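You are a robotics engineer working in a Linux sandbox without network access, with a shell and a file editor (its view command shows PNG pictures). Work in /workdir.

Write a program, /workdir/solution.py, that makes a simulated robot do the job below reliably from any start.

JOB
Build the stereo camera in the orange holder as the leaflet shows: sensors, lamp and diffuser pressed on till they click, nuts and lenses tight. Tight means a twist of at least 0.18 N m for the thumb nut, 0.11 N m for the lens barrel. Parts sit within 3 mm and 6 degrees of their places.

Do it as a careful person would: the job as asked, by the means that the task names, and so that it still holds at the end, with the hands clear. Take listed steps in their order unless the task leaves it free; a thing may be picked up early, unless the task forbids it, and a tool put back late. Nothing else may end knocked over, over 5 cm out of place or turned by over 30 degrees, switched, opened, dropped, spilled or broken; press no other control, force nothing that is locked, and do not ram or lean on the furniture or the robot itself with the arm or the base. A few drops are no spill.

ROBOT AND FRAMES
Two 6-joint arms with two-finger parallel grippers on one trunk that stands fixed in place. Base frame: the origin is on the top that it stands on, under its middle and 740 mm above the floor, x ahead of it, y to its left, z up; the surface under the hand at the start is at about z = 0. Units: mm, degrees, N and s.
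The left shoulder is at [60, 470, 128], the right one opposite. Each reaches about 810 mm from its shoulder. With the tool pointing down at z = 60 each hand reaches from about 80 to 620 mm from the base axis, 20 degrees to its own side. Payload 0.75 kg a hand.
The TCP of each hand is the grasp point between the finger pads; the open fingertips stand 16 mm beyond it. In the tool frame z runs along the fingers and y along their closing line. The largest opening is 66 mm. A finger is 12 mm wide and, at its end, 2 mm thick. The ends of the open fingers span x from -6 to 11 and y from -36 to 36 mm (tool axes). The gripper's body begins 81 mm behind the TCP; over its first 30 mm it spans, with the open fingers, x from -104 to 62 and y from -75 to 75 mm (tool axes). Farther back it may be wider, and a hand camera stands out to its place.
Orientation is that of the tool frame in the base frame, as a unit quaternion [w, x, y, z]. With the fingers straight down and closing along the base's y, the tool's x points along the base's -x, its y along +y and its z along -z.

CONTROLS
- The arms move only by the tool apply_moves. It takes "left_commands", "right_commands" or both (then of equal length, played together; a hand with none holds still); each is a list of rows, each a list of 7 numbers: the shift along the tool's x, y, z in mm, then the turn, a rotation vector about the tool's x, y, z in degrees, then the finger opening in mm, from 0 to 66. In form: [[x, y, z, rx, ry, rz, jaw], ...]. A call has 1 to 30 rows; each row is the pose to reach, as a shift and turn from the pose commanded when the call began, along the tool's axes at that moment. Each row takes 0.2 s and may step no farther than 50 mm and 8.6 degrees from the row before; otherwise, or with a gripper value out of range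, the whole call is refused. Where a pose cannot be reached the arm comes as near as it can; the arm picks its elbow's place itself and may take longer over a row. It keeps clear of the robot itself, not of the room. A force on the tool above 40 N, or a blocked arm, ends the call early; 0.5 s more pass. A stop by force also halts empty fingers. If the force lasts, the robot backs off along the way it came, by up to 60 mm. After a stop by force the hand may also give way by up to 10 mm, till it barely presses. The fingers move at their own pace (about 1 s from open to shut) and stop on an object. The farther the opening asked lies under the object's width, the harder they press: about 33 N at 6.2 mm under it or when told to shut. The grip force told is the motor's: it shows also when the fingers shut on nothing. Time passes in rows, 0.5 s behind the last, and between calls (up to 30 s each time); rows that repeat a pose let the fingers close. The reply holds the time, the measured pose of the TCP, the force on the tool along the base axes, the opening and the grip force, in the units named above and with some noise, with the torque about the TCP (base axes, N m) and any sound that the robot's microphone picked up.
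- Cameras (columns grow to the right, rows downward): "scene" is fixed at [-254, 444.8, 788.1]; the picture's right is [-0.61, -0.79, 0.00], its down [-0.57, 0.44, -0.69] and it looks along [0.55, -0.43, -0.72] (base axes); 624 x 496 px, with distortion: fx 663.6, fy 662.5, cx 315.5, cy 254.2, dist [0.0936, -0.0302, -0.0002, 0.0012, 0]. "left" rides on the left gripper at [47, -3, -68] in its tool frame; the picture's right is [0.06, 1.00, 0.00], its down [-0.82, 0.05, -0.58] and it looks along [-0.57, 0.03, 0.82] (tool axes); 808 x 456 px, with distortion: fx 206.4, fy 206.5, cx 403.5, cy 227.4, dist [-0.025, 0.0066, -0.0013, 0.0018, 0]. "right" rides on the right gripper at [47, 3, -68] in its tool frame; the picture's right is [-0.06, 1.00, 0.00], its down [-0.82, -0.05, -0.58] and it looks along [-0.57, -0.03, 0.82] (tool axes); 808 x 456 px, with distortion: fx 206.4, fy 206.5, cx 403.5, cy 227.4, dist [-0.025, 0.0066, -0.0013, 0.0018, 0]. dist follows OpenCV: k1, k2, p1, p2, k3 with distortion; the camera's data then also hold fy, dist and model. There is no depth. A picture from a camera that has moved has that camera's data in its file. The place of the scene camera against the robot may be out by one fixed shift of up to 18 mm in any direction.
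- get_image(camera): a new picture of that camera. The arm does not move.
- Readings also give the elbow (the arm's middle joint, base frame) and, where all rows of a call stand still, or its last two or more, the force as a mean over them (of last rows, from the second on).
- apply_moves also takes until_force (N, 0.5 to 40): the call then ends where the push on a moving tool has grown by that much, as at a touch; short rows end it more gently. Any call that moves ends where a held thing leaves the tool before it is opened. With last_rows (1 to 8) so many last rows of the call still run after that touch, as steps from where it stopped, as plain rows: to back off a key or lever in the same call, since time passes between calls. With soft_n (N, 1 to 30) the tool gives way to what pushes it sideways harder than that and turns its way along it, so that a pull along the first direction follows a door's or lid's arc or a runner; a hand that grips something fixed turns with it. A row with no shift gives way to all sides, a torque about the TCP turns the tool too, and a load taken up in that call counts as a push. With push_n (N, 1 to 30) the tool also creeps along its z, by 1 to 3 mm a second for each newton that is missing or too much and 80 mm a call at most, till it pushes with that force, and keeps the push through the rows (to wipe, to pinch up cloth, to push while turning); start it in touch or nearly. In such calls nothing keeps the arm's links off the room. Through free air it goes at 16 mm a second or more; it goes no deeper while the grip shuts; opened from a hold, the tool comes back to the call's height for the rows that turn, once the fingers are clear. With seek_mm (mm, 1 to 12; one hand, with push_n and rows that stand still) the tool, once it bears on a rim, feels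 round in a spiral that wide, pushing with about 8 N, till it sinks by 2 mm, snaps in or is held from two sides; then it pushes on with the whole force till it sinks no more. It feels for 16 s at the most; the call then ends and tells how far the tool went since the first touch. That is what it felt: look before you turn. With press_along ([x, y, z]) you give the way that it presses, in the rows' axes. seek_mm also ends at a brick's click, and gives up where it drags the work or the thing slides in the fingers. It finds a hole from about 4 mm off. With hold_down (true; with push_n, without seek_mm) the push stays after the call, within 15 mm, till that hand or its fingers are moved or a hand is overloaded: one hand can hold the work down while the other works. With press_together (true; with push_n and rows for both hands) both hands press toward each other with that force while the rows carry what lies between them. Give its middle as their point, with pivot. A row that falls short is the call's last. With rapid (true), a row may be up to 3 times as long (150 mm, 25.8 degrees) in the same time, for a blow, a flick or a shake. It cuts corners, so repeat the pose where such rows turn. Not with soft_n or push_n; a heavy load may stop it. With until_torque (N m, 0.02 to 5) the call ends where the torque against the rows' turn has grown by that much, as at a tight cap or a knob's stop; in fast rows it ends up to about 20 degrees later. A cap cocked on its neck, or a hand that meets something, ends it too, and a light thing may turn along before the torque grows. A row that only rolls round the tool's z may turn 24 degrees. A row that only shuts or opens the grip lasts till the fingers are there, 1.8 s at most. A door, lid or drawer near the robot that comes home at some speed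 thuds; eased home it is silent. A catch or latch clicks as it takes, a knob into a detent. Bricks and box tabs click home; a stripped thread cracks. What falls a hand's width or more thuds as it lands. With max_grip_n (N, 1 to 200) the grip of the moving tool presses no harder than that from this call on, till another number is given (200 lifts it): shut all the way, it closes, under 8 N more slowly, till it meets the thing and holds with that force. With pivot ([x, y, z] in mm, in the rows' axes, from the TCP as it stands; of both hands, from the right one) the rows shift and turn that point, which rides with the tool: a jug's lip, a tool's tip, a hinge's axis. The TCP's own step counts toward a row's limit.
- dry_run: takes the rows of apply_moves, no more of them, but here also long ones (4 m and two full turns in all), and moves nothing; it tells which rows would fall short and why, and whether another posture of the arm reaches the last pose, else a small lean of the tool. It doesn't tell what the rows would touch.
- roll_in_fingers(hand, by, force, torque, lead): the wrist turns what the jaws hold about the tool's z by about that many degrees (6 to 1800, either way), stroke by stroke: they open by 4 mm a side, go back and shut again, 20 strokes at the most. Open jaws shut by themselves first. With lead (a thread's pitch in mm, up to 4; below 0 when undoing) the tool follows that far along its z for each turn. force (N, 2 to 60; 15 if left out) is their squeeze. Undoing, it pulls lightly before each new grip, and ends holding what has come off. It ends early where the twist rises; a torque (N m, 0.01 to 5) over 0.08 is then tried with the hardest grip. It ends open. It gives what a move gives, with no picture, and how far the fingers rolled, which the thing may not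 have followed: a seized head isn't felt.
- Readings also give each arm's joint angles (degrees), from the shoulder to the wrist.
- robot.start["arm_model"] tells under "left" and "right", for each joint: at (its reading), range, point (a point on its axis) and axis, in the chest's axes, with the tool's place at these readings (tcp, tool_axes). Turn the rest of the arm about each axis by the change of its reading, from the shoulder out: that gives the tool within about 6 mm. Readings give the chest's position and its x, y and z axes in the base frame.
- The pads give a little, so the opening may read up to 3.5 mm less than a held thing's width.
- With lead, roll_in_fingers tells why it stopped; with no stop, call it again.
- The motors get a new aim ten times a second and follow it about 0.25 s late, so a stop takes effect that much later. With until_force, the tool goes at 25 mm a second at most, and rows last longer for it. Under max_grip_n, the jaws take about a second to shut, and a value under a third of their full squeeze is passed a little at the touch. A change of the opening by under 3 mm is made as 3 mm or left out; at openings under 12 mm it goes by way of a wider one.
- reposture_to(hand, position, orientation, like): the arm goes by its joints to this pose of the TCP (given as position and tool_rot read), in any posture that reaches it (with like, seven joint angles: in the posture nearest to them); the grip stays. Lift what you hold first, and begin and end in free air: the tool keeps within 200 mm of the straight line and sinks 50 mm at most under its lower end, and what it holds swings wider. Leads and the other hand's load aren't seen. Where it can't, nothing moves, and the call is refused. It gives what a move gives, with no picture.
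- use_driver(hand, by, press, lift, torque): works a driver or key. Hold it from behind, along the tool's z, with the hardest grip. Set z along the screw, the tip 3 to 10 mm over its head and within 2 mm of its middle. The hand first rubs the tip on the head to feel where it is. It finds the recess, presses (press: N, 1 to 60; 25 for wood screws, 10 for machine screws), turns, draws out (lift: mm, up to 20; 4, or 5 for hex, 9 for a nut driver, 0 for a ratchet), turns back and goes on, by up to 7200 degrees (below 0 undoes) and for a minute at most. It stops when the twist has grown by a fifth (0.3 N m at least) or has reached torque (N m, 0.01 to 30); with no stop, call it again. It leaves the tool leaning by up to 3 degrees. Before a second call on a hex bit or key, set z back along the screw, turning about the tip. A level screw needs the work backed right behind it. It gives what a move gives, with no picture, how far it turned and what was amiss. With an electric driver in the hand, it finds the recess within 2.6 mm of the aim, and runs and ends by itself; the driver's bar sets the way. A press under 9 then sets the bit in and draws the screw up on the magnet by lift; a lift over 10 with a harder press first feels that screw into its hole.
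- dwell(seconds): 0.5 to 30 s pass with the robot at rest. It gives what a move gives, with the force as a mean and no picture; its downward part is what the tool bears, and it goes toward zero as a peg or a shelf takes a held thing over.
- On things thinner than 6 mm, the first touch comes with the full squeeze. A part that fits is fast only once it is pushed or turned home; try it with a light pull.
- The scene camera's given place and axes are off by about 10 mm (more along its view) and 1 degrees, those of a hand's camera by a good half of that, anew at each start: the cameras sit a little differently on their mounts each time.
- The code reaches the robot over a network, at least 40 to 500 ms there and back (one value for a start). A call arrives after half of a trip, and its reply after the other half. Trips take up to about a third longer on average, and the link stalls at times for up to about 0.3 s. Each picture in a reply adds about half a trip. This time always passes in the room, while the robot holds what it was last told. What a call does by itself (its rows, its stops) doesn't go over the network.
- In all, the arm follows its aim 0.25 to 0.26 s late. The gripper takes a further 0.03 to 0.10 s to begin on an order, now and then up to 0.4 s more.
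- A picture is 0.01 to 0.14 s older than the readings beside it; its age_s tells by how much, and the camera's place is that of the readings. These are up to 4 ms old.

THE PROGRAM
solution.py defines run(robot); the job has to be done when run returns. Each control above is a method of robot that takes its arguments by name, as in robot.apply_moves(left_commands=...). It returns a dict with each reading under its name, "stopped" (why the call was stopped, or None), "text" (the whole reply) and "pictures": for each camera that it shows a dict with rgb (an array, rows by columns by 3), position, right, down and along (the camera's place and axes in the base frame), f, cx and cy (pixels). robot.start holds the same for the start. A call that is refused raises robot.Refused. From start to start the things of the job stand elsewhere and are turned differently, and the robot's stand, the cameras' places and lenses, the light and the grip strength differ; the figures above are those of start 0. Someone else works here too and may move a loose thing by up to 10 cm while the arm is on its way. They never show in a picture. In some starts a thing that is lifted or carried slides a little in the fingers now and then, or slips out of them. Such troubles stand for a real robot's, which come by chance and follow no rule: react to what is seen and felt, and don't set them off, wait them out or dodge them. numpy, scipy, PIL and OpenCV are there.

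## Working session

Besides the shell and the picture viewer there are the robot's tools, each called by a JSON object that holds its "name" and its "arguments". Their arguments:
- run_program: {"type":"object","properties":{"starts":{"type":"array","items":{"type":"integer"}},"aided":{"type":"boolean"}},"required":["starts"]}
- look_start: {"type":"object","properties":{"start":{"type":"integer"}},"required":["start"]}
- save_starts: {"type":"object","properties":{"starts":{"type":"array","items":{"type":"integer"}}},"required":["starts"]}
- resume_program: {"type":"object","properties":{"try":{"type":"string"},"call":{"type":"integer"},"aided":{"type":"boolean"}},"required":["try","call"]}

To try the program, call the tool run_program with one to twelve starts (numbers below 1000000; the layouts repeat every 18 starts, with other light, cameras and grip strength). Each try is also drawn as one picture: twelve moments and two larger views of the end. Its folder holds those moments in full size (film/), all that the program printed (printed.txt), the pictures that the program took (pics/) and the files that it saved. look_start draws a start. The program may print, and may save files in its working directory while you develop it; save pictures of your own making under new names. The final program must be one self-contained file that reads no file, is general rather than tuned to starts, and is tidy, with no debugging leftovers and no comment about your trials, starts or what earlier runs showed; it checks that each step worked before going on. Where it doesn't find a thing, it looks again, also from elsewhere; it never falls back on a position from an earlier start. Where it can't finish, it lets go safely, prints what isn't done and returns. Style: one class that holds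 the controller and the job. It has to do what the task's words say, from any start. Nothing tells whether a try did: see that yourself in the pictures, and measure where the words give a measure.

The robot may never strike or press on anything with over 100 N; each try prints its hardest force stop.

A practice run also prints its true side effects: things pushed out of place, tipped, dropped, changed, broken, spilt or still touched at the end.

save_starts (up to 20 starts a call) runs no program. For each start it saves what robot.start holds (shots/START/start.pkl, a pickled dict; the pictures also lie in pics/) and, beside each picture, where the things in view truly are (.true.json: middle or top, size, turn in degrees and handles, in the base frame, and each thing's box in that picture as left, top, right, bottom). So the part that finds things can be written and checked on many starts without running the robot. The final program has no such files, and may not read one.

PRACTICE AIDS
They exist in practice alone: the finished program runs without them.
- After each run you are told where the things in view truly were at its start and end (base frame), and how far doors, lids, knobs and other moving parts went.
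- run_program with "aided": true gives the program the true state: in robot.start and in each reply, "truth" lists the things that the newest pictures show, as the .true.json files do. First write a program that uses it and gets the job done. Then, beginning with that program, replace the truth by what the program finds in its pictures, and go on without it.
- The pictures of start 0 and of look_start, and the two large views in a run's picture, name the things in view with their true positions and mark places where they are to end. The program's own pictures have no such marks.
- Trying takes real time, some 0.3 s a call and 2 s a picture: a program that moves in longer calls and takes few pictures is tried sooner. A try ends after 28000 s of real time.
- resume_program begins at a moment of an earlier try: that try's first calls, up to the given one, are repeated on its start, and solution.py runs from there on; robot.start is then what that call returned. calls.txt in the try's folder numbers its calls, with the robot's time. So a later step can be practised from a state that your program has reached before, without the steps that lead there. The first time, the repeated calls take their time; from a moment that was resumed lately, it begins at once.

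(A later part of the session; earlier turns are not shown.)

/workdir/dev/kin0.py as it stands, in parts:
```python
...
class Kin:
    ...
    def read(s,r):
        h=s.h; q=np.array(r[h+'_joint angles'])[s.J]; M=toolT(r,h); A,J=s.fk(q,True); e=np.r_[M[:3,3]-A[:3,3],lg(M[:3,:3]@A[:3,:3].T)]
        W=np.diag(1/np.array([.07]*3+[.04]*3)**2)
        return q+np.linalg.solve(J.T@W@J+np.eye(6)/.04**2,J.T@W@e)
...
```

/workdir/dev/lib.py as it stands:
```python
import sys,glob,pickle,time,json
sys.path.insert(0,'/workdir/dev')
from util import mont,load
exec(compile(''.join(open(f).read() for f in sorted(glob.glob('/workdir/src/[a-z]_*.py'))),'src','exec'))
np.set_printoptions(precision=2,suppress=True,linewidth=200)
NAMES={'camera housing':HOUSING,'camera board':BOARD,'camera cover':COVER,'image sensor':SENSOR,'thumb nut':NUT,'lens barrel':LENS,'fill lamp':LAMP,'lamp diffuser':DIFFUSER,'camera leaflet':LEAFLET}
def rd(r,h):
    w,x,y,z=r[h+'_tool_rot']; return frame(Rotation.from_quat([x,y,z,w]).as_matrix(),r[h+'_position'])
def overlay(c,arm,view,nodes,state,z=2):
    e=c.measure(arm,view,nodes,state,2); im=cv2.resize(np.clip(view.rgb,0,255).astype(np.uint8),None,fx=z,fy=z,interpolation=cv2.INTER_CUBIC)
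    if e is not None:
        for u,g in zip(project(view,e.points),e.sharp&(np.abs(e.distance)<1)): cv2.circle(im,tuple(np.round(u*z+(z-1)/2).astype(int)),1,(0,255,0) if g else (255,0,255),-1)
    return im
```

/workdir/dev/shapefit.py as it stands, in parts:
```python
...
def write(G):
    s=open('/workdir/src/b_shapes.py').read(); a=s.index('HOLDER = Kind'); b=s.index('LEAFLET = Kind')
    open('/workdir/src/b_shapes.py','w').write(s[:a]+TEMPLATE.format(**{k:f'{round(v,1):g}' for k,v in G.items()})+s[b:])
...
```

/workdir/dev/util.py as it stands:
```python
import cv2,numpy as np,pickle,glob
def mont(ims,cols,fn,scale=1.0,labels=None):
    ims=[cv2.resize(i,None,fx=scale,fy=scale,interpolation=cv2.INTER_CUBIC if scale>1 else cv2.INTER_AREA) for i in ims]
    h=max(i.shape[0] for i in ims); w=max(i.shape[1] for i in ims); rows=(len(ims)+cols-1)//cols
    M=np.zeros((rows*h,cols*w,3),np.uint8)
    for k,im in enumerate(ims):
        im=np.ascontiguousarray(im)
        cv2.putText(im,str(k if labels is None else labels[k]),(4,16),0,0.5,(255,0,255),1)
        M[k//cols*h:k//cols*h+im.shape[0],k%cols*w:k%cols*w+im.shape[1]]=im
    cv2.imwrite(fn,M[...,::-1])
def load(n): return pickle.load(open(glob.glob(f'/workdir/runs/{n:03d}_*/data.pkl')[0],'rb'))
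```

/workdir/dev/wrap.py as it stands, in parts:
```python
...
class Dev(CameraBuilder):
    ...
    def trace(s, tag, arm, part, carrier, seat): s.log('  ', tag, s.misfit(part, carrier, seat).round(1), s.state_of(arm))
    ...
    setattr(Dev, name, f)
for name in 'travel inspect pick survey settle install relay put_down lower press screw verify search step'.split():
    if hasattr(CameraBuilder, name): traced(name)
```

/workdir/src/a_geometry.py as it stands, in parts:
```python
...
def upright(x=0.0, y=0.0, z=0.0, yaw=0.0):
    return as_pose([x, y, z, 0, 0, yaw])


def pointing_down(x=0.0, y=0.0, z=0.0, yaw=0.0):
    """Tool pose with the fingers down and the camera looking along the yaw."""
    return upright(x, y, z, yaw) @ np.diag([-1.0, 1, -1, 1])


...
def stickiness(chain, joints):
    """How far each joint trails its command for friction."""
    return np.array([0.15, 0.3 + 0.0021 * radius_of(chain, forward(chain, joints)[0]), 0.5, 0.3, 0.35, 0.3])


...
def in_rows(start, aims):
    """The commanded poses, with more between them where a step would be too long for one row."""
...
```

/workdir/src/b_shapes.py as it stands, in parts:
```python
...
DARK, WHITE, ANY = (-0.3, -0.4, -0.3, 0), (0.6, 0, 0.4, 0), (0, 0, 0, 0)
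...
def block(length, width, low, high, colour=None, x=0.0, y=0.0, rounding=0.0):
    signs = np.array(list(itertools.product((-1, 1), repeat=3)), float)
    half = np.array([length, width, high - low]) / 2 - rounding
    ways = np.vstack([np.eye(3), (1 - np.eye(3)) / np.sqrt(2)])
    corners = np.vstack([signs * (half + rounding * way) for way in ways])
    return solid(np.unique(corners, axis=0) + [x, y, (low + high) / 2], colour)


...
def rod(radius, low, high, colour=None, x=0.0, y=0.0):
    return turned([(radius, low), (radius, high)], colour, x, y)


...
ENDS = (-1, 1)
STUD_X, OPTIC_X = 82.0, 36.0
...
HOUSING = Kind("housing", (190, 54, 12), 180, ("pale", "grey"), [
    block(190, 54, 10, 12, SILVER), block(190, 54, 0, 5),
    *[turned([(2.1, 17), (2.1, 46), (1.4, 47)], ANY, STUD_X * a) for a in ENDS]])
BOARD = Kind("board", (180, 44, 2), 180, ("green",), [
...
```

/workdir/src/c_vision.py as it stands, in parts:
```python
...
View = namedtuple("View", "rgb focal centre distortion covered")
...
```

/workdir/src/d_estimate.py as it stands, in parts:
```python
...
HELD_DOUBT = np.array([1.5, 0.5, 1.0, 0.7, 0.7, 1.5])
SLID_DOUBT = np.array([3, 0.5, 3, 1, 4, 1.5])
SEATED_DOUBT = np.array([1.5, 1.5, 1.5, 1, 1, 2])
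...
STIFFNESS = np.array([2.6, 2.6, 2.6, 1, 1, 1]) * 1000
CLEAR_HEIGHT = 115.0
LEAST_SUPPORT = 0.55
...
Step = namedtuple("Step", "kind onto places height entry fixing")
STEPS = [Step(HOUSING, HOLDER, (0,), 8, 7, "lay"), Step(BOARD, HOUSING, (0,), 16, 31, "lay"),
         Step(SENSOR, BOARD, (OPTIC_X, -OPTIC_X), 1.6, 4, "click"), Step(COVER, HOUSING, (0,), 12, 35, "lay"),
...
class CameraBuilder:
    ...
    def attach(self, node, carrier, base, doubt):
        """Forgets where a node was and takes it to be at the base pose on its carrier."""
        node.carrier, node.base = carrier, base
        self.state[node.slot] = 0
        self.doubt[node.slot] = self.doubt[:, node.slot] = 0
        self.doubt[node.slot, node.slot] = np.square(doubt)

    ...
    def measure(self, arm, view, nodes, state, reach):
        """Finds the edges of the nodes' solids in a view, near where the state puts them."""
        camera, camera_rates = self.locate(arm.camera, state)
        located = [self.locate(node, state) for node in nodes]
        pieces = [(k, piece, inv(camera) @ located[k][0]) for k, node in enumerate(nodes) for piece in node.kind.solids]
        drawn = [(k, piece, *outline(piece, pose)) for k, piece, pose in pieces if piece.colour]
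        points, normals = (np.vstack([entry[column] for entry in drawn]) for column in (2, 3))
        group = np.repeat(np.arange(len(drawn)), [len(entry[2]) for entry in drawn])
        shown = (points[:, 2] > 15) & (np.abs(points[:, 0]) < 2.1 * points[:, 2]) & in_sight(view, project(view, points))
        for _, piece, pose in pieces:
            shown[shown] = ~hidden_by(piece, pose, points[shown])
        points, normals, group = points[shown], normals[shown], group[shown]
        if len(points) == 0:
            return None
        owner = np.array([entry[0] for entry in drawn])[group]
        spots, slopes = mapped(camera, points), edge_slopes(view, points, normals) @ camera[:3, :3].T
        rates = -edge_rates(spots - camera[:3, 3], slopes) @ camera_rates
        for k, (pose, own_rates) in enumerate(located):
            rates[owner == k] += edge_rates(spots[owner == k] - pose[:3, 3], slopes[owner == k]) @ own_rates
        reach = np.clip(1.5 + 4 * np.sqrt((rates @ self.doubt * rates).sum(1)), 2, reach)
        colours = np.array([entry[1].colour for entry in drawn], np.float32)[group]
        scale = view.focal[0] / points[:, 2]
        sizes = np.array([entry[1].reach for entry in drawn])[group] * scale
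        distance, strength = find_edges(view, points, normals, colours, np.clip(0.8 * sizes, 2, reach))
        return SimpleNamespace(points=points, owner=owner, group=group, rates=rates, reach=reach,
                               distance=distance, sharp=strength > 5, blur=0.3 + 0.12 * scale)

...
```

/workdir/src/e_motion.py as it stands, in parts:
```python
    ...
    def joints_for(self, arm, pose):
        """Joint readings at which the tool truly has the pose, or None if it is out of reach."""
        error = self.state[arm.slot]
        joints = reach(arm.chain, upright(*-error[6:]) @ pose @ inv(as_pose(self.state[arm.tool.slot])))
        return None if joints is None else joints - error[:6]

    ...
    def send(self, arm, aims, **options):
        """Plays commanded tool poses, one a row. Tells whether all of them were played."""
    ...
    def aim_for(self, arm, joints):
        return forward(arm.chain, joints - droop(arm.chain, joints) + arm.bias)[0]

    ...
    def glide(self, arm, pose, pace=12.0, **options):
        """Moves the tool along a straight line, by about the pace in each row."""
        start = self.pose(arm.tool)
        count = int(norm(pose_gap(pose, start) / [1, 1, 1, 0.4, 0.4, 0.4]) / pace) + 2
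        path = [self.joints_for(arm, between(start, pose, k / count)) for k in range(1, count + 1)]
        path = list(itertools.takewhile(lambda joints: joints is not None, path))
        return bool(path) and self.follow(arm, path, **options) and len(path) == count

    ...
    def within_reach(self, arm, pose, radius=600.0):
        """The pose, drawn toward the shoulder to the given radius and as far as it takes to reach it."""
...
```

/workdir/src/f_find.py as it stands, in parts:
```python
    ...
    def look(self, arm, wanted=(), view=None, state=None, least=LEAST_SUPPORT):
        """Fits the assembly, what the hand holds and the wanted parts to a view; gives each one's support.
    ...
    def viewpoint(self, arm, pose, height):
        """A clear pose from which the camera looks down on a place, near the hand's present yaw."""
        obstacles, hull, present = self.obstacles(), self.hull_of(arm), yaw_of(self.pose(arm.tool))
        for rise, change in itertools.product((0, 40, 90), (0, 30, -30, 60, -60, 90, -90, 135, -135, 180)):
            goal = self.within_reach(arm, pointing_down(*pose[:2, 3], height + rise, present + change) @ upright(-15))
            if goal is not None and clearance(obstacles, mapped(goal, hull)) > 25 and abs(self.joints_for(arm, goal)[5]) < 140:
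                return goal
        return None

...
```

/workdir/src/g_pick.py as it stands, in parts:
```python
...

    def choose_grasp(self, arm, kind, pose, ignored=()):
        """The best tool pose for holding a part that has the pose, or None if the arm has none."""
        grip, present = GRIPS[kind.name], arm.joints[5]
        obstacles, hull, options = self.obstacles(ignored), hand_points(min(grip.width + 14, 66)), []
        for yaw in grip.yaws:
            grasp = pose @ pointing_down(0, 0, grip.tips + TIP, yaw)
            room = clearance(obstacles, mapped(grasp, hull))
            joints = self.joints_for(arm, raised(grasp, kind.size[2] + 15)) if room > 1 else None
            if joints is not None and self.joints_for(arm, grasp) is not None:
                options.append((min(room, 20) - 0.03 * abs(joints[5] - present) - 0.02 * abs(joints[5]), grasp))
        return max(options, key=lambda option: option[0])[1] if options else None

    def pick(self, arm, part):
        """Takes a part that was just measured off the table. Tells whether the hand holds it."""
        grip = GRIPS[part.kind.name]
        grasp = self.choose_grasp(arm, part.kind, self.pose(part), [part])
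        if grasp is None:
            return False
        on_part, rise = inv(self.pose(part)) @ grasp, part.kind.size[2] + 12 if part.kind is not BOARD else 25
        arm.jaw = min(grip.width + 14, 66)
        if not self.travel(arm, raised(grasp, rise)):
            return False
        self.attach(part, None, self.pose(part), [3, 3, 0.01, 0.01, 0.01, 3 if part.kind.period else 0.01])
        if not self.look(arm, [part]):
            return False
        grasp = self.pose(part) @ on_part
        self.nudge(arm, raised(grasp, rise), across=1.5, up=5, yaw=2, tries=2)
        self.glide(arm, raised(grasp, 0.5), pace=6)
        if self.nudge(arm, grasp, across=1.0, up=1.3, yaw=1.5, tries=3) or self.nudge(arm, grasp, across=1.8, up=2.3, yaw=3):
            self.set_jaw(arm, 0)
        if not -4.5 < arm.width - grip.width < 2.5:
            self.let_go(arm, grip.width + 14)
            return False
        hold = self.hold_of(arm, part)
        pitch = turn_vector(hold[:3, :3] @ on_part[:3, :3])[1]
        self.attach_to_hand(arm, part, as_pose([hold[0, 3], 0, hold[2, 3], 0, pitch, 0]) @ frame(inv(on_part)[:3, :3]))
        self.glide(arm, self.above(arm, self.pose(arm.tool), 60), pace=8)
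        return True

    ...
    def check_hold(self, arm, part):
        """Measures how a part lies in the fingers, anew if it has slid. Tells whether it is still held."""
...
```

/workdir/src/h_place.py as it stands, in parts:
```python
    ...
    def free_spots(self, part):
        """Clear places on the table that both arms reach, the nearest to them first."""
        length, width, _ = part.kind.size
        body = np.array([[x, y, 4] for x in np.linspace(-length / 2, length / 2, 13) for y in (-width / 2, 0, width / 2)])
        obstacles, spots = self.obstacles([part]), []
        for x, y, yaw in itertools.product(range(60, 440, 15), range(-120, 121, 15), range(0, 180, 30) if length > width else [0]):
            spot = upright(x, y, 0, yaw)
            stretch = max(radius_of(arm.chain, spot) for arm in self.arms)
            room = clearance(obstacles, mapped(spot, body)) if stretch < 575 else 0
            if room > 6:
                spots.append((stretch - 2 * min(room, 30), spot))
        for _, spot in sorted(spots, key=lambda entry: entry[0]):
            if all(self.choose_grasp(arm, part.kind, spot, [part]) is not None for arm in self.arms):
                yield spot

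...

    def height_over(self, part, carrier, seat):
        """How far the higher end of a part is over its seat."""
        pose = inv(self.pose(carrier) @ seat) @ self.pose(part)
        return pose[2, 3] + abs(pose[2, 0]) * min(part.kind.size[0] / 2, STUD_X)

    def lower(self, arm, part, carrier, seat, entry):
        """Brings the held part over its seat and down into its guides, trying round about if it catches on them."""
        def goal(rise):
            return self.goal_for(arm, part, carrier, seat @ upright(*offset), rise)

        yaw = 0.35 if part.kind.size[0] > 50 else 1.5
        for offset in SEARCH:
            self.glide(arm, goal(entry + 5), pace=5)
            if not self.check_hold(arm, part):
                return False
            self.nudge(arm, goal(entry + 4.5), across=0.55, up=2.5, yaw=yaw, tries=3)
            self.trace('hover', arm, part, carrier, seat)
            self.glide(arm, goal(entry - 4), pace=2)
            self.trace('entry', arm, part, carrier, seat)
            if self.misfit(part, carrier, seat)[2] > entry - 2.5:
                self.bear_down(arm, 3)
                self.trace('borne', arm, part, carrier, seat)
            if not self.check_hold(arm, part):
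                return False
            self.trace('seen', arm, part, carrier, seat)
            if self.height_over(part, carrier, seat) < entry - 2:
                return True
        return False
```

View /workdir/v/a.png

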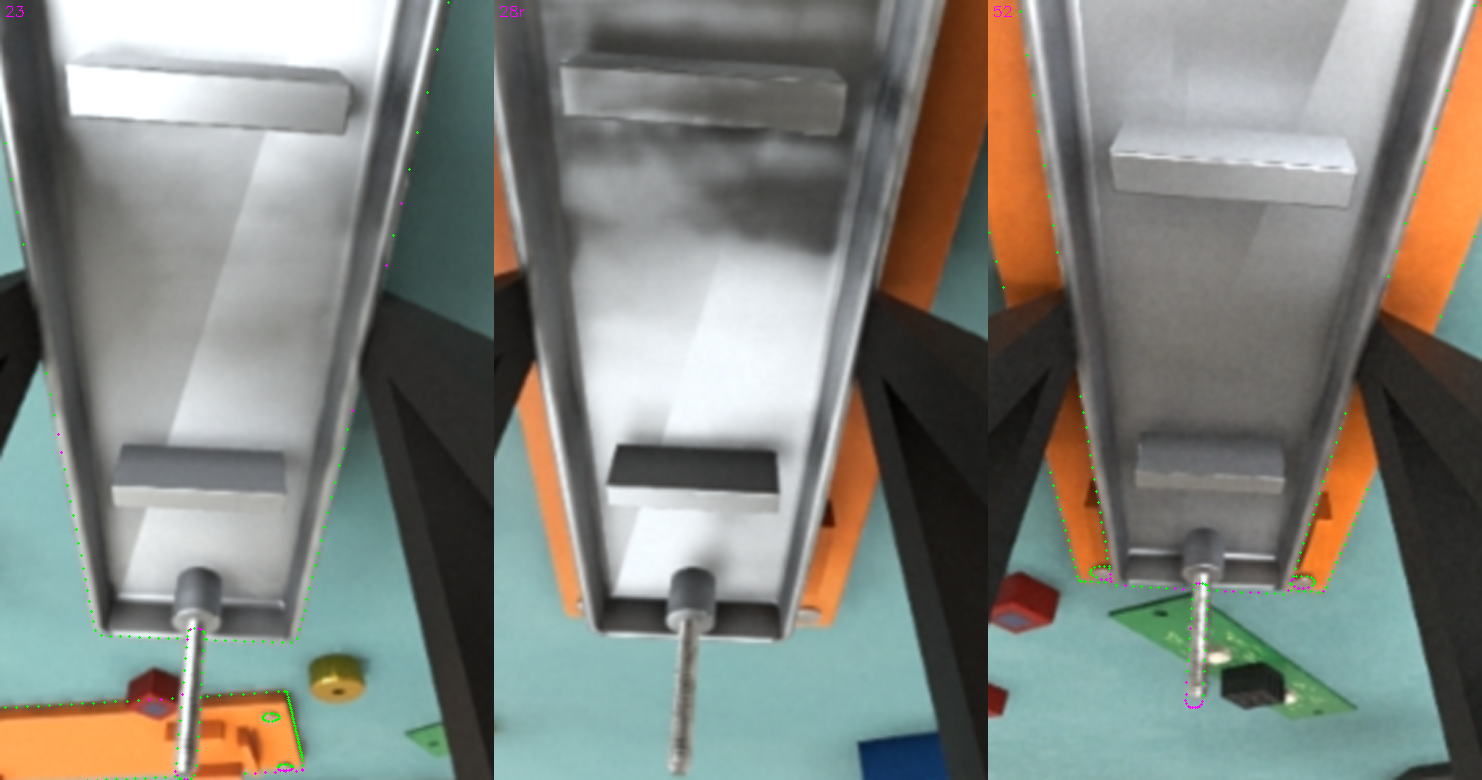

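```bash
cd /workdir/dev && cat > bp.py <<'E'
from lib import *
def rec(run,n): return pickle.load(open(glob.glob(f'/workdir/runs/{run}*/fit{n:04d}.pkl')[0],'rb'))
def view_of(r):
    f,c,d,cov=r['view']; return View(r['rgb'].astype(np.float32),f,c,d,np.unpackbits(cov)[:456*808].reshape(456,808))
def back(r,name,u,z):
    v=view_of(r); P=[p for n,p,q in r['items'] if n==name][0]; K=np.array([[v.focal[0],0,v.centre[0]],[0,v.focal[1],v.centre[1]],[0,0,1]])
    x=cv2.undistortPoints(np.array([[u]],float),K,v.distortion)[0,0]; I=inv(P); d=I[:3,:3]@np.r_[x,1]; return (I[:3,3]+d*(z-I[2,3])/d[2]).round(1)
if __name__=='__main__':
    r=rec('013_start1',23); U=lambda x,y:(310+(x-.8)/2.6,90+(y-.8)/2.6)
    for t,(x,y),z in [('near far-top L',(68,114),16),('near far-top R',(346,133),16),('near near-top L',(68,65),16),('near near-top R',(349,82),16),('far far-top L',(113,506),16),('far far-top R',(285,512),16),('far near-top L',(113,484),16),('far near-top R',(286,492),16),('far base L',(122,443),2),('far base R',(280,452),2),('shoulder L',(173,620),16),('shoulder R',(221,620),16)]: print(t,back(r,'housing',U(x,y),z))
E
python3 bp.py; ls -t ../runs/013_start0/pics | head -8; ls ../runs/013_start0/pics | grep right | tail -4; tail -3 ../runs/013_start0/calls.txt | cut -c1-200
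```

```text
near far-top L [35.7 17.  16. ]
near far-top R [ 35.7 -17.   16. ]
near near-top L [41.1 16.4 16. ]
near near-top R [ 41.3 -16.4  16. ]
far far-top L [-36.5  17.   16. ]
far far-top R [-35.9 -17.3  16. ]
far near-top L [-30.   16.5  16. ]
far near-top R [-30.  -16.8  16. ]
far base L [-32.8  17.5   2. ]
far base R [-33.2 -16.8   2. ]
shoulder L [-78.4   5.7  16. ]
shoulder R [-77.5  -6.1  16. ]
000_left.json
000_left.png
000_right.json
000_right.png
000_scene.json
000_scene.png
004_left.json
004_left.png
013_right.json
013_right.png
019_right.json
019_right.png
123 251.3 s apply_moves
124 255.1 s apply_moves
125 261.2 s apply_moves
```

```bash
cd /workdir/dev && cat shapefit.py | cut -c1-260; ls ../runs/013_start0/pics | grep "right.png" | tail -3
```

```text
"""Refines every number in the kinds' definitions that is marked in FREE, from logged fits."""
from lib import *
import re,copy
TEMPLATE='''HOLDER = Kind("holder", (250, 90, 8), 180, ("orange",), [
    block(250, {hW}, 0, {hH}, ORANGE, rounding={hr}),
    *[block(6, 44, 8, 14, x=99 * a) for a in ENDS],
    *[block(30, 6, 8, 14, x=75 * a, y=31 * b) for a in ENDS for b in ENDS],
    *[rod({hsr}, 8, {hsz}, unlike(ORANGE), {hsx} * a, {hsy} * b) for a in ENDS for b in ENDS]])
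HOUSING = Kind("housing", (190, 54, 12), 180, ("pale", "grey"), [
    block({gL}, {gW}, 9.5, {gH}, SILVER, rounding=1), block(188, 52, 0, 10),
    *[turned([({gsr}, 14), ({gsr}, {gsz} - 1), ({gsr} - 0.7, {gsz})], ANY, STUD_X * a) for a in ENDS]])
BOARD = Kind("board", (180, 44, 2), 180, ("green",), [
    block({bL}, {bW}, 0, {bH}, GREEN), block({bsl}, {bsw}, {bH}, {bsz}, DARK),
    *[disc({bhr}, {bH}, unlike(GREEN), {bhx} * a) for a in ENDS],
    *[block({bpw}, {bpw}, {bH}, {bpz}, WHITE, {bpx} * a) for a in ENDS]])
SENSOR = Kind("sensor", (22, 22, 13), 90, ("red",), [
    block({sW}, {sW}, 0, {sH}, RED), block({sc}, {sc}, {sH}, {sH} + 0.01, unlike(RED))])
COVER = Kind("cover", (190, 54, 23), 180, ("blue",), [
    block({cL}, {cW}, 0, {cH}, BLUE), rod({cpr}, {cH}, {cpz}, unlike(BLUE)),
    *[rod({cbr}, {cH}, {cbz}, unlike(BLUE), {cbx} * a) for a in ENDS],
    *[disc({cbi}, {cbz}, DARK, {cbx} * a) for a in ENDS],
    *[disc({chr}, {cH}, (0, -0.3, -0.7), {chx} * a) for a in ENDS]])
NUT = Kind("nut", (25, 25, 12), None, ("yellow",), [rod({nr}, 0, {nH}, YELLOW), disc({ni}, {nH}, unlike(YELLOW))])
LENS = Kind("lens", (27, 27, 28), None, ("dark",), [
    rod({lr}, {lz}, {lH}, DARK), rod({lr2}, 0, {lz}, DARK), disc({li}, {lH}, (-0.5, -0.5, 0))])
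LAMP = Kind("lamp", (18, 18, 20), None, ("yellow",), [rod({ar}, 0, {aH}, YELLOW), rod({ar2}, {aH}, {aH2}, (0, 0, 0.8))])
DIFFUSER = Kind("diffuser", (18, 18, 16), None, ("white", "pale"), [
    turned([({dr}, 0), ({dr}, {dz1}), ({dr2}, 12), ({dr3}, 14.5), ({dr4}, {dH})], WHITE)])
'''
G0=dict(hW=90,hH=8,hr=2,hsr=4.2,hsz=8.9,hsx=115,hsy=35,gL=190,gW=54,gH=12.5,gsr=2.3,gsz=47,bL=180,bW=43.8,bH=1.5,bsl=24,bsw=24,bsz=14.5,bhr=2.95,bhx=82,bpw=9.8,bpz=5.2,bpx=36,
 sW=21.5,sH=12.8,sc=11,cL=190,cW=54,cH=22.6,cpr=3.85,cpz=29,cbr=8.1,cbz=27.6,cbx=36,cbi=4.8,chr=2.7,chx=82,nr=12.4,nH=12,ni=2.5,lr=13.55,lz=10.5,lH=28,lr2=11.8,li=9.45,ar=8.7,aH=16,ar2=5.1,aH2=21,dr=9,dz1=9,dr2=8.3,dr3=6.4,dr4=3.4,dH=16)
def kinds(G):
    env=dict(globals()); exec(TEMPLATE.format(**G),env); return {k.name:k for k in env.values() if isinstance(k,Kind)}
def refine(G,records,c,tight={},slack=(.4,.2)):
    """records: (view, [(name, pose in camera)...])"""
    keys=list(G); K=kinds(G); KD={k:kinds({**G,k:G[k]+.02}) for k in keys}; n=len(keys); H=np.zeros((n,n)); b=np.zeros(n); res={}
    cor=lambda p:np.vstack([p.starts,p.ends])
    for view,items in records:
        for name,pose in items:
            rows=[];ds=[];ws=[];gs=[]
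            for j,piece in enumerate(K[name].solids):
                if not piece.colour: continue
                P,N=outline(piece,pose); ok=(P[:,2]>15)&(np.abs(P[:,0])<2.1*P[:,2])&in_sight(view,project(view,P))&(norm(P,axis=1)<260)
                for n2,p2 in items:
                    for q in K[n2].solids: ok[ok]=~hidden_by(q,p2,P[ok])
                if ok.sum()<3: continue
                P,N=P[ok],N[ok]; sl=edge_slopes(view,P,N); d,st=find_edges(view,P,N,np.tile(np.float32(piece.colour),(len(P),1)),2.5); nl=sl@pose[:3,:3]; h0=(nl@cor(piece).T).max(1)
                J=np.stack([((nl@cor(KD[k][name].solids[j]).T).max(1)-h0)/.02 if k[0]==PRE[name] else 0*h0 for k in keys],1)
                rows.append(np.hstack([J,edge_rates(P-pose[:3,3],sl)])); ds.append(d); ws.append((st>5)*min(.6,10/len(P))); res.setdefault((name,j if j<1 or name in('sensor','nut','lens','lamp') else piece.colour),[]).append(np.where(st>5,d,9))
            if not rows: continue
            A=np.vstack(rows); d=np.hstack(ds); w=np.hstack(ws)*trust(d,.6); M=A.T@(A*w[:,None]); g=A.T@(w*d)
            S=inv(M[n:,n:]+np.diag(1/np.repeat(slack,3)**2)); H+=M[:n,:n]-M[:n,n:]@S@M[n:,:n]; b+=g[:n]-M[:n,n:]@S@g[n:]
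    pr=np.array([1/tight.get(k,1.)**2 for k in keys]); step=np.linalg.solve(H+np.diag(pr),b+pr*np.array([G0[k]-G[k] for k in keys]))
    return {k:round(G[k]+s,2) for k,s in zip(keys,step)},dict(zip(keys,np.sqrt(np.diag(inv(H+np.diag(pr)))))),{k:np.hstack(v) for k,v in res.items()}
PRE=dict(holder='h',housing='g',board='b',sensor='s',cover='c',nut='n',lens='l',lamp='a',diffuser='d')
def write(G):
    s=open('/workdir/src/b_shapes.py').read(); a=s.index('HOLDER = Kind'); b=s.index('LEAFLET = Kind')
    open('/workdir/src/b_shapes.py','w').write(s[:a]+TEMPLATE.format(**{k:f'{round(v,1):g}' for k,v in G.items()})+s[b:])
if __name__=='__main__':
    D=load(4); S=D['shots']; KIND=dict(housing=0,board=1,sensor=2,cover=4,nut=5,lens=7,lamp=9,diff=10); G=dict(G0)
    for it in range(5):
        c=CameraBuilder(SimpleNamespace(start=D['start'])); K=kinds(G); rec=[]; sup=[]
        for i in [20,21,22,23,24,12,13,14,15,16,17,18,19,11,6,7,8,9,10,45,46,47,*range(31,43)]:
            s=S[i]; arm=c.arms[s['cam']=='right']; c.note(s['read']); v=c.view_of(arm,s); node=c.holder if s['tag']=='holder' else c.parts[KIND[s['tag']]]; st=None
            if node.base is None or i==45:
                f=sightings(chart_of(v,c.pose(arm.camera)),node.kind); f=sorted([x for x in f if x.score>.6],key=lambda x:norm(x.pose[:2,3]-c.pose(arm.tool)[:2,3]))
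                if i==45: st=c.state.copy(); g=as_six(inv(node.base)@f[0].pose); st[node.slot]=[g[0],g[1],0,0,0,wrapped(g[5],180)]
                else: c.attach(node,None,f[0].pose,STANDING_DOUBT); node.kind=K[node.kind.name]
            nodes=[node]+[n for n in [c.holder]+c.parts if n.base is not None and n is not node and norm(c.pose(n)[:2,3]-c.pose(arm.tool)[:2,3])<250]
            F=c.fit(arm,v,nodes,c.state.copy() if st is None else st); c.state,c.doubt=F.state,F.doubt; sup.append(F.support[0])
            rec.append((v,[(n.kind.name,inv(c.pose(arm.camera))@c.pose(n)) for n,q in zip(nodes,F.support) if q>.4]))
        G,sd,res=refine(G,rec,c,dict(sH=.3,nH=.3,lH=.3,gsz=.5,cpz=.5)); print(it,np.array(sup))
    print(', '.join(f'{k}={G[k]}({sd[k]:.1f})' for k in G)); print(*[f'{k[0]}{k[1]} {np.median(v[v<9]):.2f}/{np.median(np.abs(v)):.2f}' for k,v in res.items()],sep='; '); write(G); pickle.dump(G,open('/workdir/dev/G.pkl','wb'))
008_right.png
013_right.png
019_right.png
```

```bash
cd /workdir && python3 - <<'E'
p='src/b_shapes.py'; s=open(p).read()
s=s.replace('''    *[block(6, 44, 8, 14, x=99 * a) for a in ENDS],
    *[block(30, 6, 8, 14, x=75 * a, y=31 * b)''','''    *[block(6, 44, 8, 17, x=99 * a) for a in ENDS],
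    *[block(30, 6, 8, 17, x=75 * a, y=31 * b)''')
s=s.replace('''block(190, 54, 0, 5),
''','''block(190, 54, 0, 3),
    *[block(6, 34, 3, 16, ANY, OPTIC_X * a) for a in ENDS], *[rod(5.8, 3, 16, ANY, STUD_X * a) for a in ENDS],
''')
open(p,'w').write(s)
p='src/d_estimate.py'; s=open(p).read()
s=s.replace("SLID_DOUBT = np.array([3, 0.5, 3, 1, 4, 1.5])","SLID_DOUBT = np.array([1.5, 0.5, 3, 1, 4, 1.5])")
s=s.replace("(0,), 8, 7,","(0,), 8, 9,")
s=s.replace('''        for _, piece, pose in pieces:
            shown[shown]''','''        shown &= points @ camera[2, :3] < -0.4 * norm(points, axis=1)
        for _, piece, pose in pieces:
            shown[shown]''')
open(p,'w').write(s)
p='src/f_find.py'; s=open(p).read()
a=s.index('        for rise, change in itertools.product((0, 40, 90)'); b=s.index('            if goal is not None and clearance')
s=s[:a]+'''        offsets, changes = ((-15, 0), (-60, 0), (-15, 60), (-15, -60), (-110, 0)), (0, 30, -30, 60, -60, 90, -90, 135, -135, 180)
        for rise, offset, change in itertools.product((0, 40, 90), offsets, changes):
            goal = self.within_reach(arm, upright(*pose[:2, 3], height + rise, present + change) @ pointing_down(*offset))
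'''+s[b:]
open(p,'w').write(s)
p='src/g_pick.py'; s=open(p).read()
s=s.replace('''        self.attach(part, None, self.pose(part), [3, 3, 0.01, 0.01, 0.01, 3 if part.kind.period else 0.01])
        if not self.look(arm, [part]):
            return False
''','''        if not self.look(arm, [part]):
            return False
''')
s=s.replace("def choose_grasp(self, arm, kind, pose, ignored=()):","def choose_grasp(self, arm, kind, pose, ignored=(), least_room=1.0):").replace("if room > 1 else None","if room > least_room else None")
open(p,'w').write(s)
p='src/h_place.py'; s=open(p).read()
s=s.replace("self.choose_grasp(arm, part.kind, spot, [part]) is not None","self.choose_grasp(arm, part.kind, spot, [part], 2.5) is not None")
s=s.replace("if stretch < 575 else 0","if stretch < 575 and norm([x, y]) > 165 else 0")
a=s.index("            self.glide(arm, goal(entry - 4), pace=2)"); b=s.index("            if not self.check_hold(arm, part):\n                return False\n            self.trace('seen'")
s=s[:a]+'''            self.wiggle_down(arm, goal(max(entry - 10, -2)), part.kind.size[0] > 50)
            self.trace('entry', arm, part, carrier, seat)
'''+s[b:]
s=s.replace('''    def height_over''','''    def wiggle_down(self, arm, pose, twisting):
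        """Lowers the tool to a pose and circles it there from the wrist, so that what has caught slips in."""
        start, goal = arm.joints, self.joints_for(arm, pose)
        if goal is None:
            return
        lead = stickiness(arm.chain, goal) * np.sign(goal - start) * [0, 1, 1, 0, 1, 0]
        path = [start + (goal - start) * k / 7 + lead for k in range(1, 8)]
        for k, size in enumerate([*np.linspace(0.6, WIGGLE, 16), 0.8 * WIGGLE, 0.6 * WIGGLE, 0.4 * WIGGLE, 0.2 * WIGGLE, 0]):
            circling = np.array([0, 0, 0, np.cos(1.15 * k), np.sin(1.15 * k), twisting * 0.7 * np.sin(1.7 * k)])
            path.append(goal + lead * [0, 1, 1, 0, 0, 0] + size * circling)
        self.send(arm, in_rows(arm.aim, [self.aim_for(arm, joints) for joints in path]))

    def height_over''')
s=s.replace("if self.height_over(part, carrier, seat) < entry - 2:","if self.height_over(part, carrier, seat) < entry - 2.2:")
open(p,'w').write(s)
p='src/d_estimate.py'; s=open(p).read()
s=s.replace("CLEAR_HEIGHT =","WIGGLE = 1.5\nCLEAR_HEIGHT =")
open(p,'w').write(s)
p='dev/wrap.py'; s=open(p).read()
s=s.replace(" put_down lower press"," press")
open(p,'w').write(s)
E
./build.sh dev/wrap.py dev/exp8.py
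```

```text
(no output)
```

{"name": "run_program", "arguments": {"starts": [0,1,2,3], "aided": true}}

```text
start 0: the program ran to its end; ended at 372 s after 165 calls; force stops 0; side effects: wc nut0 is still touched; picture: runs/014_start0/film.png
truly, at the start (base frame, mm): camera housing middle [132.0, 188.0, 24.0], turned -130.0 degrees; camera board middle [311.0, 212.0, 8.0], turned -56.0 degrees; camera cover middle [376.0, -246.0, 15.0], turned -85.0 degrees; image sensor middle [412.0, 130.0, 7.0], turned 37.0 degrees; thumb nut middle [227.0, -75.0, 6.0], turned -1.0 degrees; lens barrel middle [178.0, -365.0, 14.0], turned 51.0 degrees; image sensor middle [462.0, 266.0, 7.0], turned 33.0 degrees; thumb nut middle [227.0, -468.0, 6.0], turned -120.0 degrees; lens barrel middle [415.0, -78.0, 14.0], turned -175.0 degrees; fill lamp middle [462.0, -1.0, 11.0], turned 164.0 degrees; lamp diffuser middle [206.0, -128.0, 8.0], turned -179.0 degrees; camera leaflet middle [589.0, -20.0, 133.0], turned -90.0 degrees
truly, at the end (base frame, mm): camera housing middle [340.0, -20.0, 32.0], turned -90.0 degrees; camera cover middle [340.0, -20.0, 37.0], turned -90.0 degrees; image sensor middle [341.0, 16.0, 33.0], turned 0.0 degrees; thumb nut middle [340.0, 62.0, 82.0], turned 13.0 degrees; lens barrel middle [178.0, -365.0, 14.0], turned 51.0 degrees; thumb nut middle [227.0, -468.0, 6.0], turned -120.0 degrees; lens barrel middle [415.0, -78.0, 14.0], turned -175.0 degrees; lamp diffuser middle [206.0, -128.0, 8.0], turned -179.0 degrees; camera leaflet middle [589.0, -20.0, 133.0], turned -90.0 degrees

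start 1: the program crashed; ended at 162 s after 75 calls; force stops 0; side effects: wc housing is still touched; picture: runs/014_start1/film.png
truly, at the start (base frame, mm): camera housing middle [47.0, 264.0, 24.0], turned -12.0 degrees; camera board middle [339.0, 405.0, 8.0], turned -62.0 degrees; camera cover middle [477.0, -189.0, 15.0], turned 112.0 degrees; image sensor middle [510.0, 521.0, 7.0], turned 117.0 degrees; thumb nut middle [275.0, 280.0, 6.0], turned 168.0 degrees; lens barrel middle [259.0, -265.0, 14.0], turned -164.0 degrees; image sensor middle [277.0, 192.0, 7.0], turned -141.0 degrees; thumb nut middle [247.0, 87.0, 6.0], turned -35.0 degrees; lens barrel middle [155.0, 132.0, 14.0], turned -11.0 degrees; fill lamp middle [237.0, -108.0, 11.0], turned -178.0 degrees; lamp diffuser middle [229.0, -26.0, 8.0], turned 26.0 degrees; camera leaflet middle [534.0, 234.0, 133.0], turned -94.0 degrees
truly, at the end (base frame, mm): camera housing middle [339.0, 122.0, 37.0], turned -90.0 degrees; camera board middle [339.0, 405.0, 8.0], turned -62.0 degrees; camera cover middle [477.0, -189.0, 15.0], turned 112.0 degrees; image sensor middle [510.0, 521.0, 7.0], turned 117.0 degrees; thumb nut middle [275.0, 280.0, 6.0], turned 168.0 degrees; lens barrel middle [259.0, -265.0, 14.0], turned -164.0 degrees; image sensor middle [277.0, 192.0, 7.0], turned -141.0 degrees; thumb nut middle [247.0, 87.0, 6.0], turned -35.0 degrees; lens barrel middle [155.0, 132.0, 14.0], turned -11.0 degrees; fill lamp middle [237.0, -108.0, 11.0], turned -178.0 degrees; lamp diffuser middle [229.0, -26.0, 8.0], turned 26.0 degrees; camera leaflet middle [534.0, 234.0, 133.0], turned -94.0 degrees
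Traceback (most recent call last):
  File "solution.py", line 1321, in run
    assert c.lower(arm,p,carrier,seat,step.entry)
           ~~~~~~~^^^^^^^^^^^^^^^^^^^^^^^^^^^^^^^
AssertionError

start 2: the program ran to its end; ended at 368 s after 186 calls; force stops 1, the hardest at 43 N; side effects: wc nut1 is still touched; picture: runs/014_start2/film.png
truly, at the start (base frame, mm): camera housing middle [101.0, 276.0, 24.0], turned -92.0 degrees; camera board middle [448.0, 355.0, 8.0], turned 4.0 degrees; camera cover middle [403.0, -389.0, 15.0], turned 142.0 degrees; image sensor middle [259.0, 91.0, 7.0], turned -145.0 degrees; thumb nut middle [130.0, -203.0, 6.0], turned 159.0 degrees; lens barrel middle [172.0, -97.0, 14.0], turned -87.0 degrees; image sensor middle [374.0, 163.0, 7.0], turned 77.0 degrees; thumb nut middle [165.0, -152.0, 6.0], turned -119.0 degrees; lens barrel middle [251.0, 12.0, 14.0], turned 91.0 degrees; fill lamp middle [378.0, -214.0, 11.0], turned -160.0 degrees; lamp diffuser middle [268.0, -323.0, 8.0], turned -180.0 degrees; camera leaflet middle [571.0, -40.0, 133.0], turned -90.0 degrees
truly, at the end (base frame, mm): camera housing middle [340.0, -20.0, 32.0], turned -90.0 degrees; camera board middle [341.0, -20.0, 32.0], turned -90.0 degrees; camera cover middle [340.0, -20.0, 37.0], turned -90.0 degrees; image sensor middle [341.0, -56.0, 33.0], turned -90.0 degrees; thumb nut middle [130.0, -203.0, 6.0], turned 159.0 degrees; lens barrel middle [172.0, -97.0, 14.0], turned -87.0 degrees; image sensor middle [341.0, 16.0, 33.0], turned 0.0 degrees; thumb nut middle [339.0, -101.0, 87.0], turned -141.0 degrees; lens barrel middle [251.0, 12.0, 14.0], turned 91.0 degrees; fill lamp middle [378.0, -214.0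, 11.0], turned -160.0 degrees; lamp diffuser middle [268.0, -323.0, 8.0], turned -180.0 degrees; camera leaflet middle [571.0, -40.0, 133.0], turned -90.0 degrees

start 3: the program ran to its end; ended at 431 s after 209 calls; force stops 0; side effects: wc nut1 is still touched; picture: runs/014_start3/film.png
truly, at the start (base frame, mm): camera housing middle [200.0, 130.0, 24.0], turned 120.0 degrees; camera board middle [407.0, 347.0, 8.0], turned 76.0 degrees; camera cover middle [568.0, -343.0, 15.0], turned 161.0 degrees; image sensor middle [309.0, -12.0, 7.0], turned -111.0 degrees; thumb nut middle [195.0, -48.0, 6.0], turned 89.0 degrees; lens barrel middle [390.0, -172.0, 14.0], turned 3.0 degrees; image sensor middle [557.0, 274.0, 7.0], turned -71.0 degrees; thumb nut middle [332.0, -137.0, 6.0], turned -129.0 degrees; lens barrel middle [155.0, -314.0, 14.0], turned -89.0 degrees; fill lamp middle [315.0, -404.0, 11.0], turned 146.0 degrees; lamp diffuser middle [361.0, -287.0, 8.0], turned 33.0 degrees; camera leaflet middle [639.0, -20.0, 133.0], turned -90.0 degrees
truly, at the end (base frame, mm): camera housing middle [390.0, -20.0, 32.0], turned -90.0 degrees; camera board middle [391.0, -20.0, 32.0], turned 90.0 degrees; camera cover middle [390.0, -20.0, 37.0], turned -90.0 degrees; image sensor middle [391.0, 16.0, 33.0], turned -90.0 degrees; thumb nut middle [195.0, -48.0, 6.0], turned 89.0 degrees; lens barrel middle [390.0, -172.0, 14.0], turned 3.0 degrees; image sensor middle [390.0, -56.0, 33.0], turned 180.0 degrees; thumb nut middle [392.0, -105.0, 84.0], turned -128.0 degrees; lens barrel middle [155.0, -314.0, 14.0], turned -89.0 degrees; fill lamp middle [315.0, -404.0, 11.0], turned 146.0 degrees; lamp diffuser middle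 [361.0, -287.0, 8.0], turned 33.0 degrees; camera leaflet middle [639.0, -20.0, 133.0], turned -90.0 degrees
```

```bash
cd /workdir; ls; ls src dev runs; wc -l src/*.py dev/wrap.py dev/exp8.py; cat build.sh
```

```text
__pycache__
build.sh
dev
pics
runs
shots
solution.py
src
start0
v
dev:
G.pkl
base0.py
bp.py
cat.sh
chk1.py
chk2.py
dyn1.py
dyn2.py
exp1.py
exp2.py
exp3.py
exp4.py
exp5.py
exp6.py
exp7.py
exp8.py
exp9.py
fing.pkl
fing.py
fing2.py
geo.pkl
geo1.py
geo2.py
geo3.py
hyst.py
kin0.py
kin1.py
lib.py
mont.py
prof.py
shape0.py
shapefit.py
show.py
t_ba.py
t_det.py
t_det2.py
t_fit.py
t_fit2.py
t_hold.py
t_hous.py
t_hous2.py
t_hous3.py
t_hous4.py
util.py
vis0.py
wrap.py

runs:
002_start1
003_start0
004_start0
005_start0
005_start2
006_start0
007_start19
007_start21
007_start23
007_start25
007_start27
007_start29
007_start32
007_start33
008_start0
008_start21
009_start1
010_start0
010_start1
011_start0
011_start1
012_start0
012_start1
013_start0
013_start1
014_start0
014_start1
014_start2
014_start3

src:
a_geometry.py
b_shapes.py
c_vision.py
d_estimate.py
e_motion.py
f_find.py
g_pick.py
h_place.py
  198 src/a_geometry.py
  143 src/b_shapes.py
  236 src/c_vision.py
  180 src/d_estimate.py
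  166 src/e_motion.py
  133 src/f_find.py
   75 src/g_pick.py
  102 src/h_place.py
   66 dev/wrap.py
   29 dev/exp8.py
 1328 total
#!/bin/bash
cd /workdir; cat src/[a-z]_*.py "$@" > solution.py; python3 -m py_compile solution.py
```

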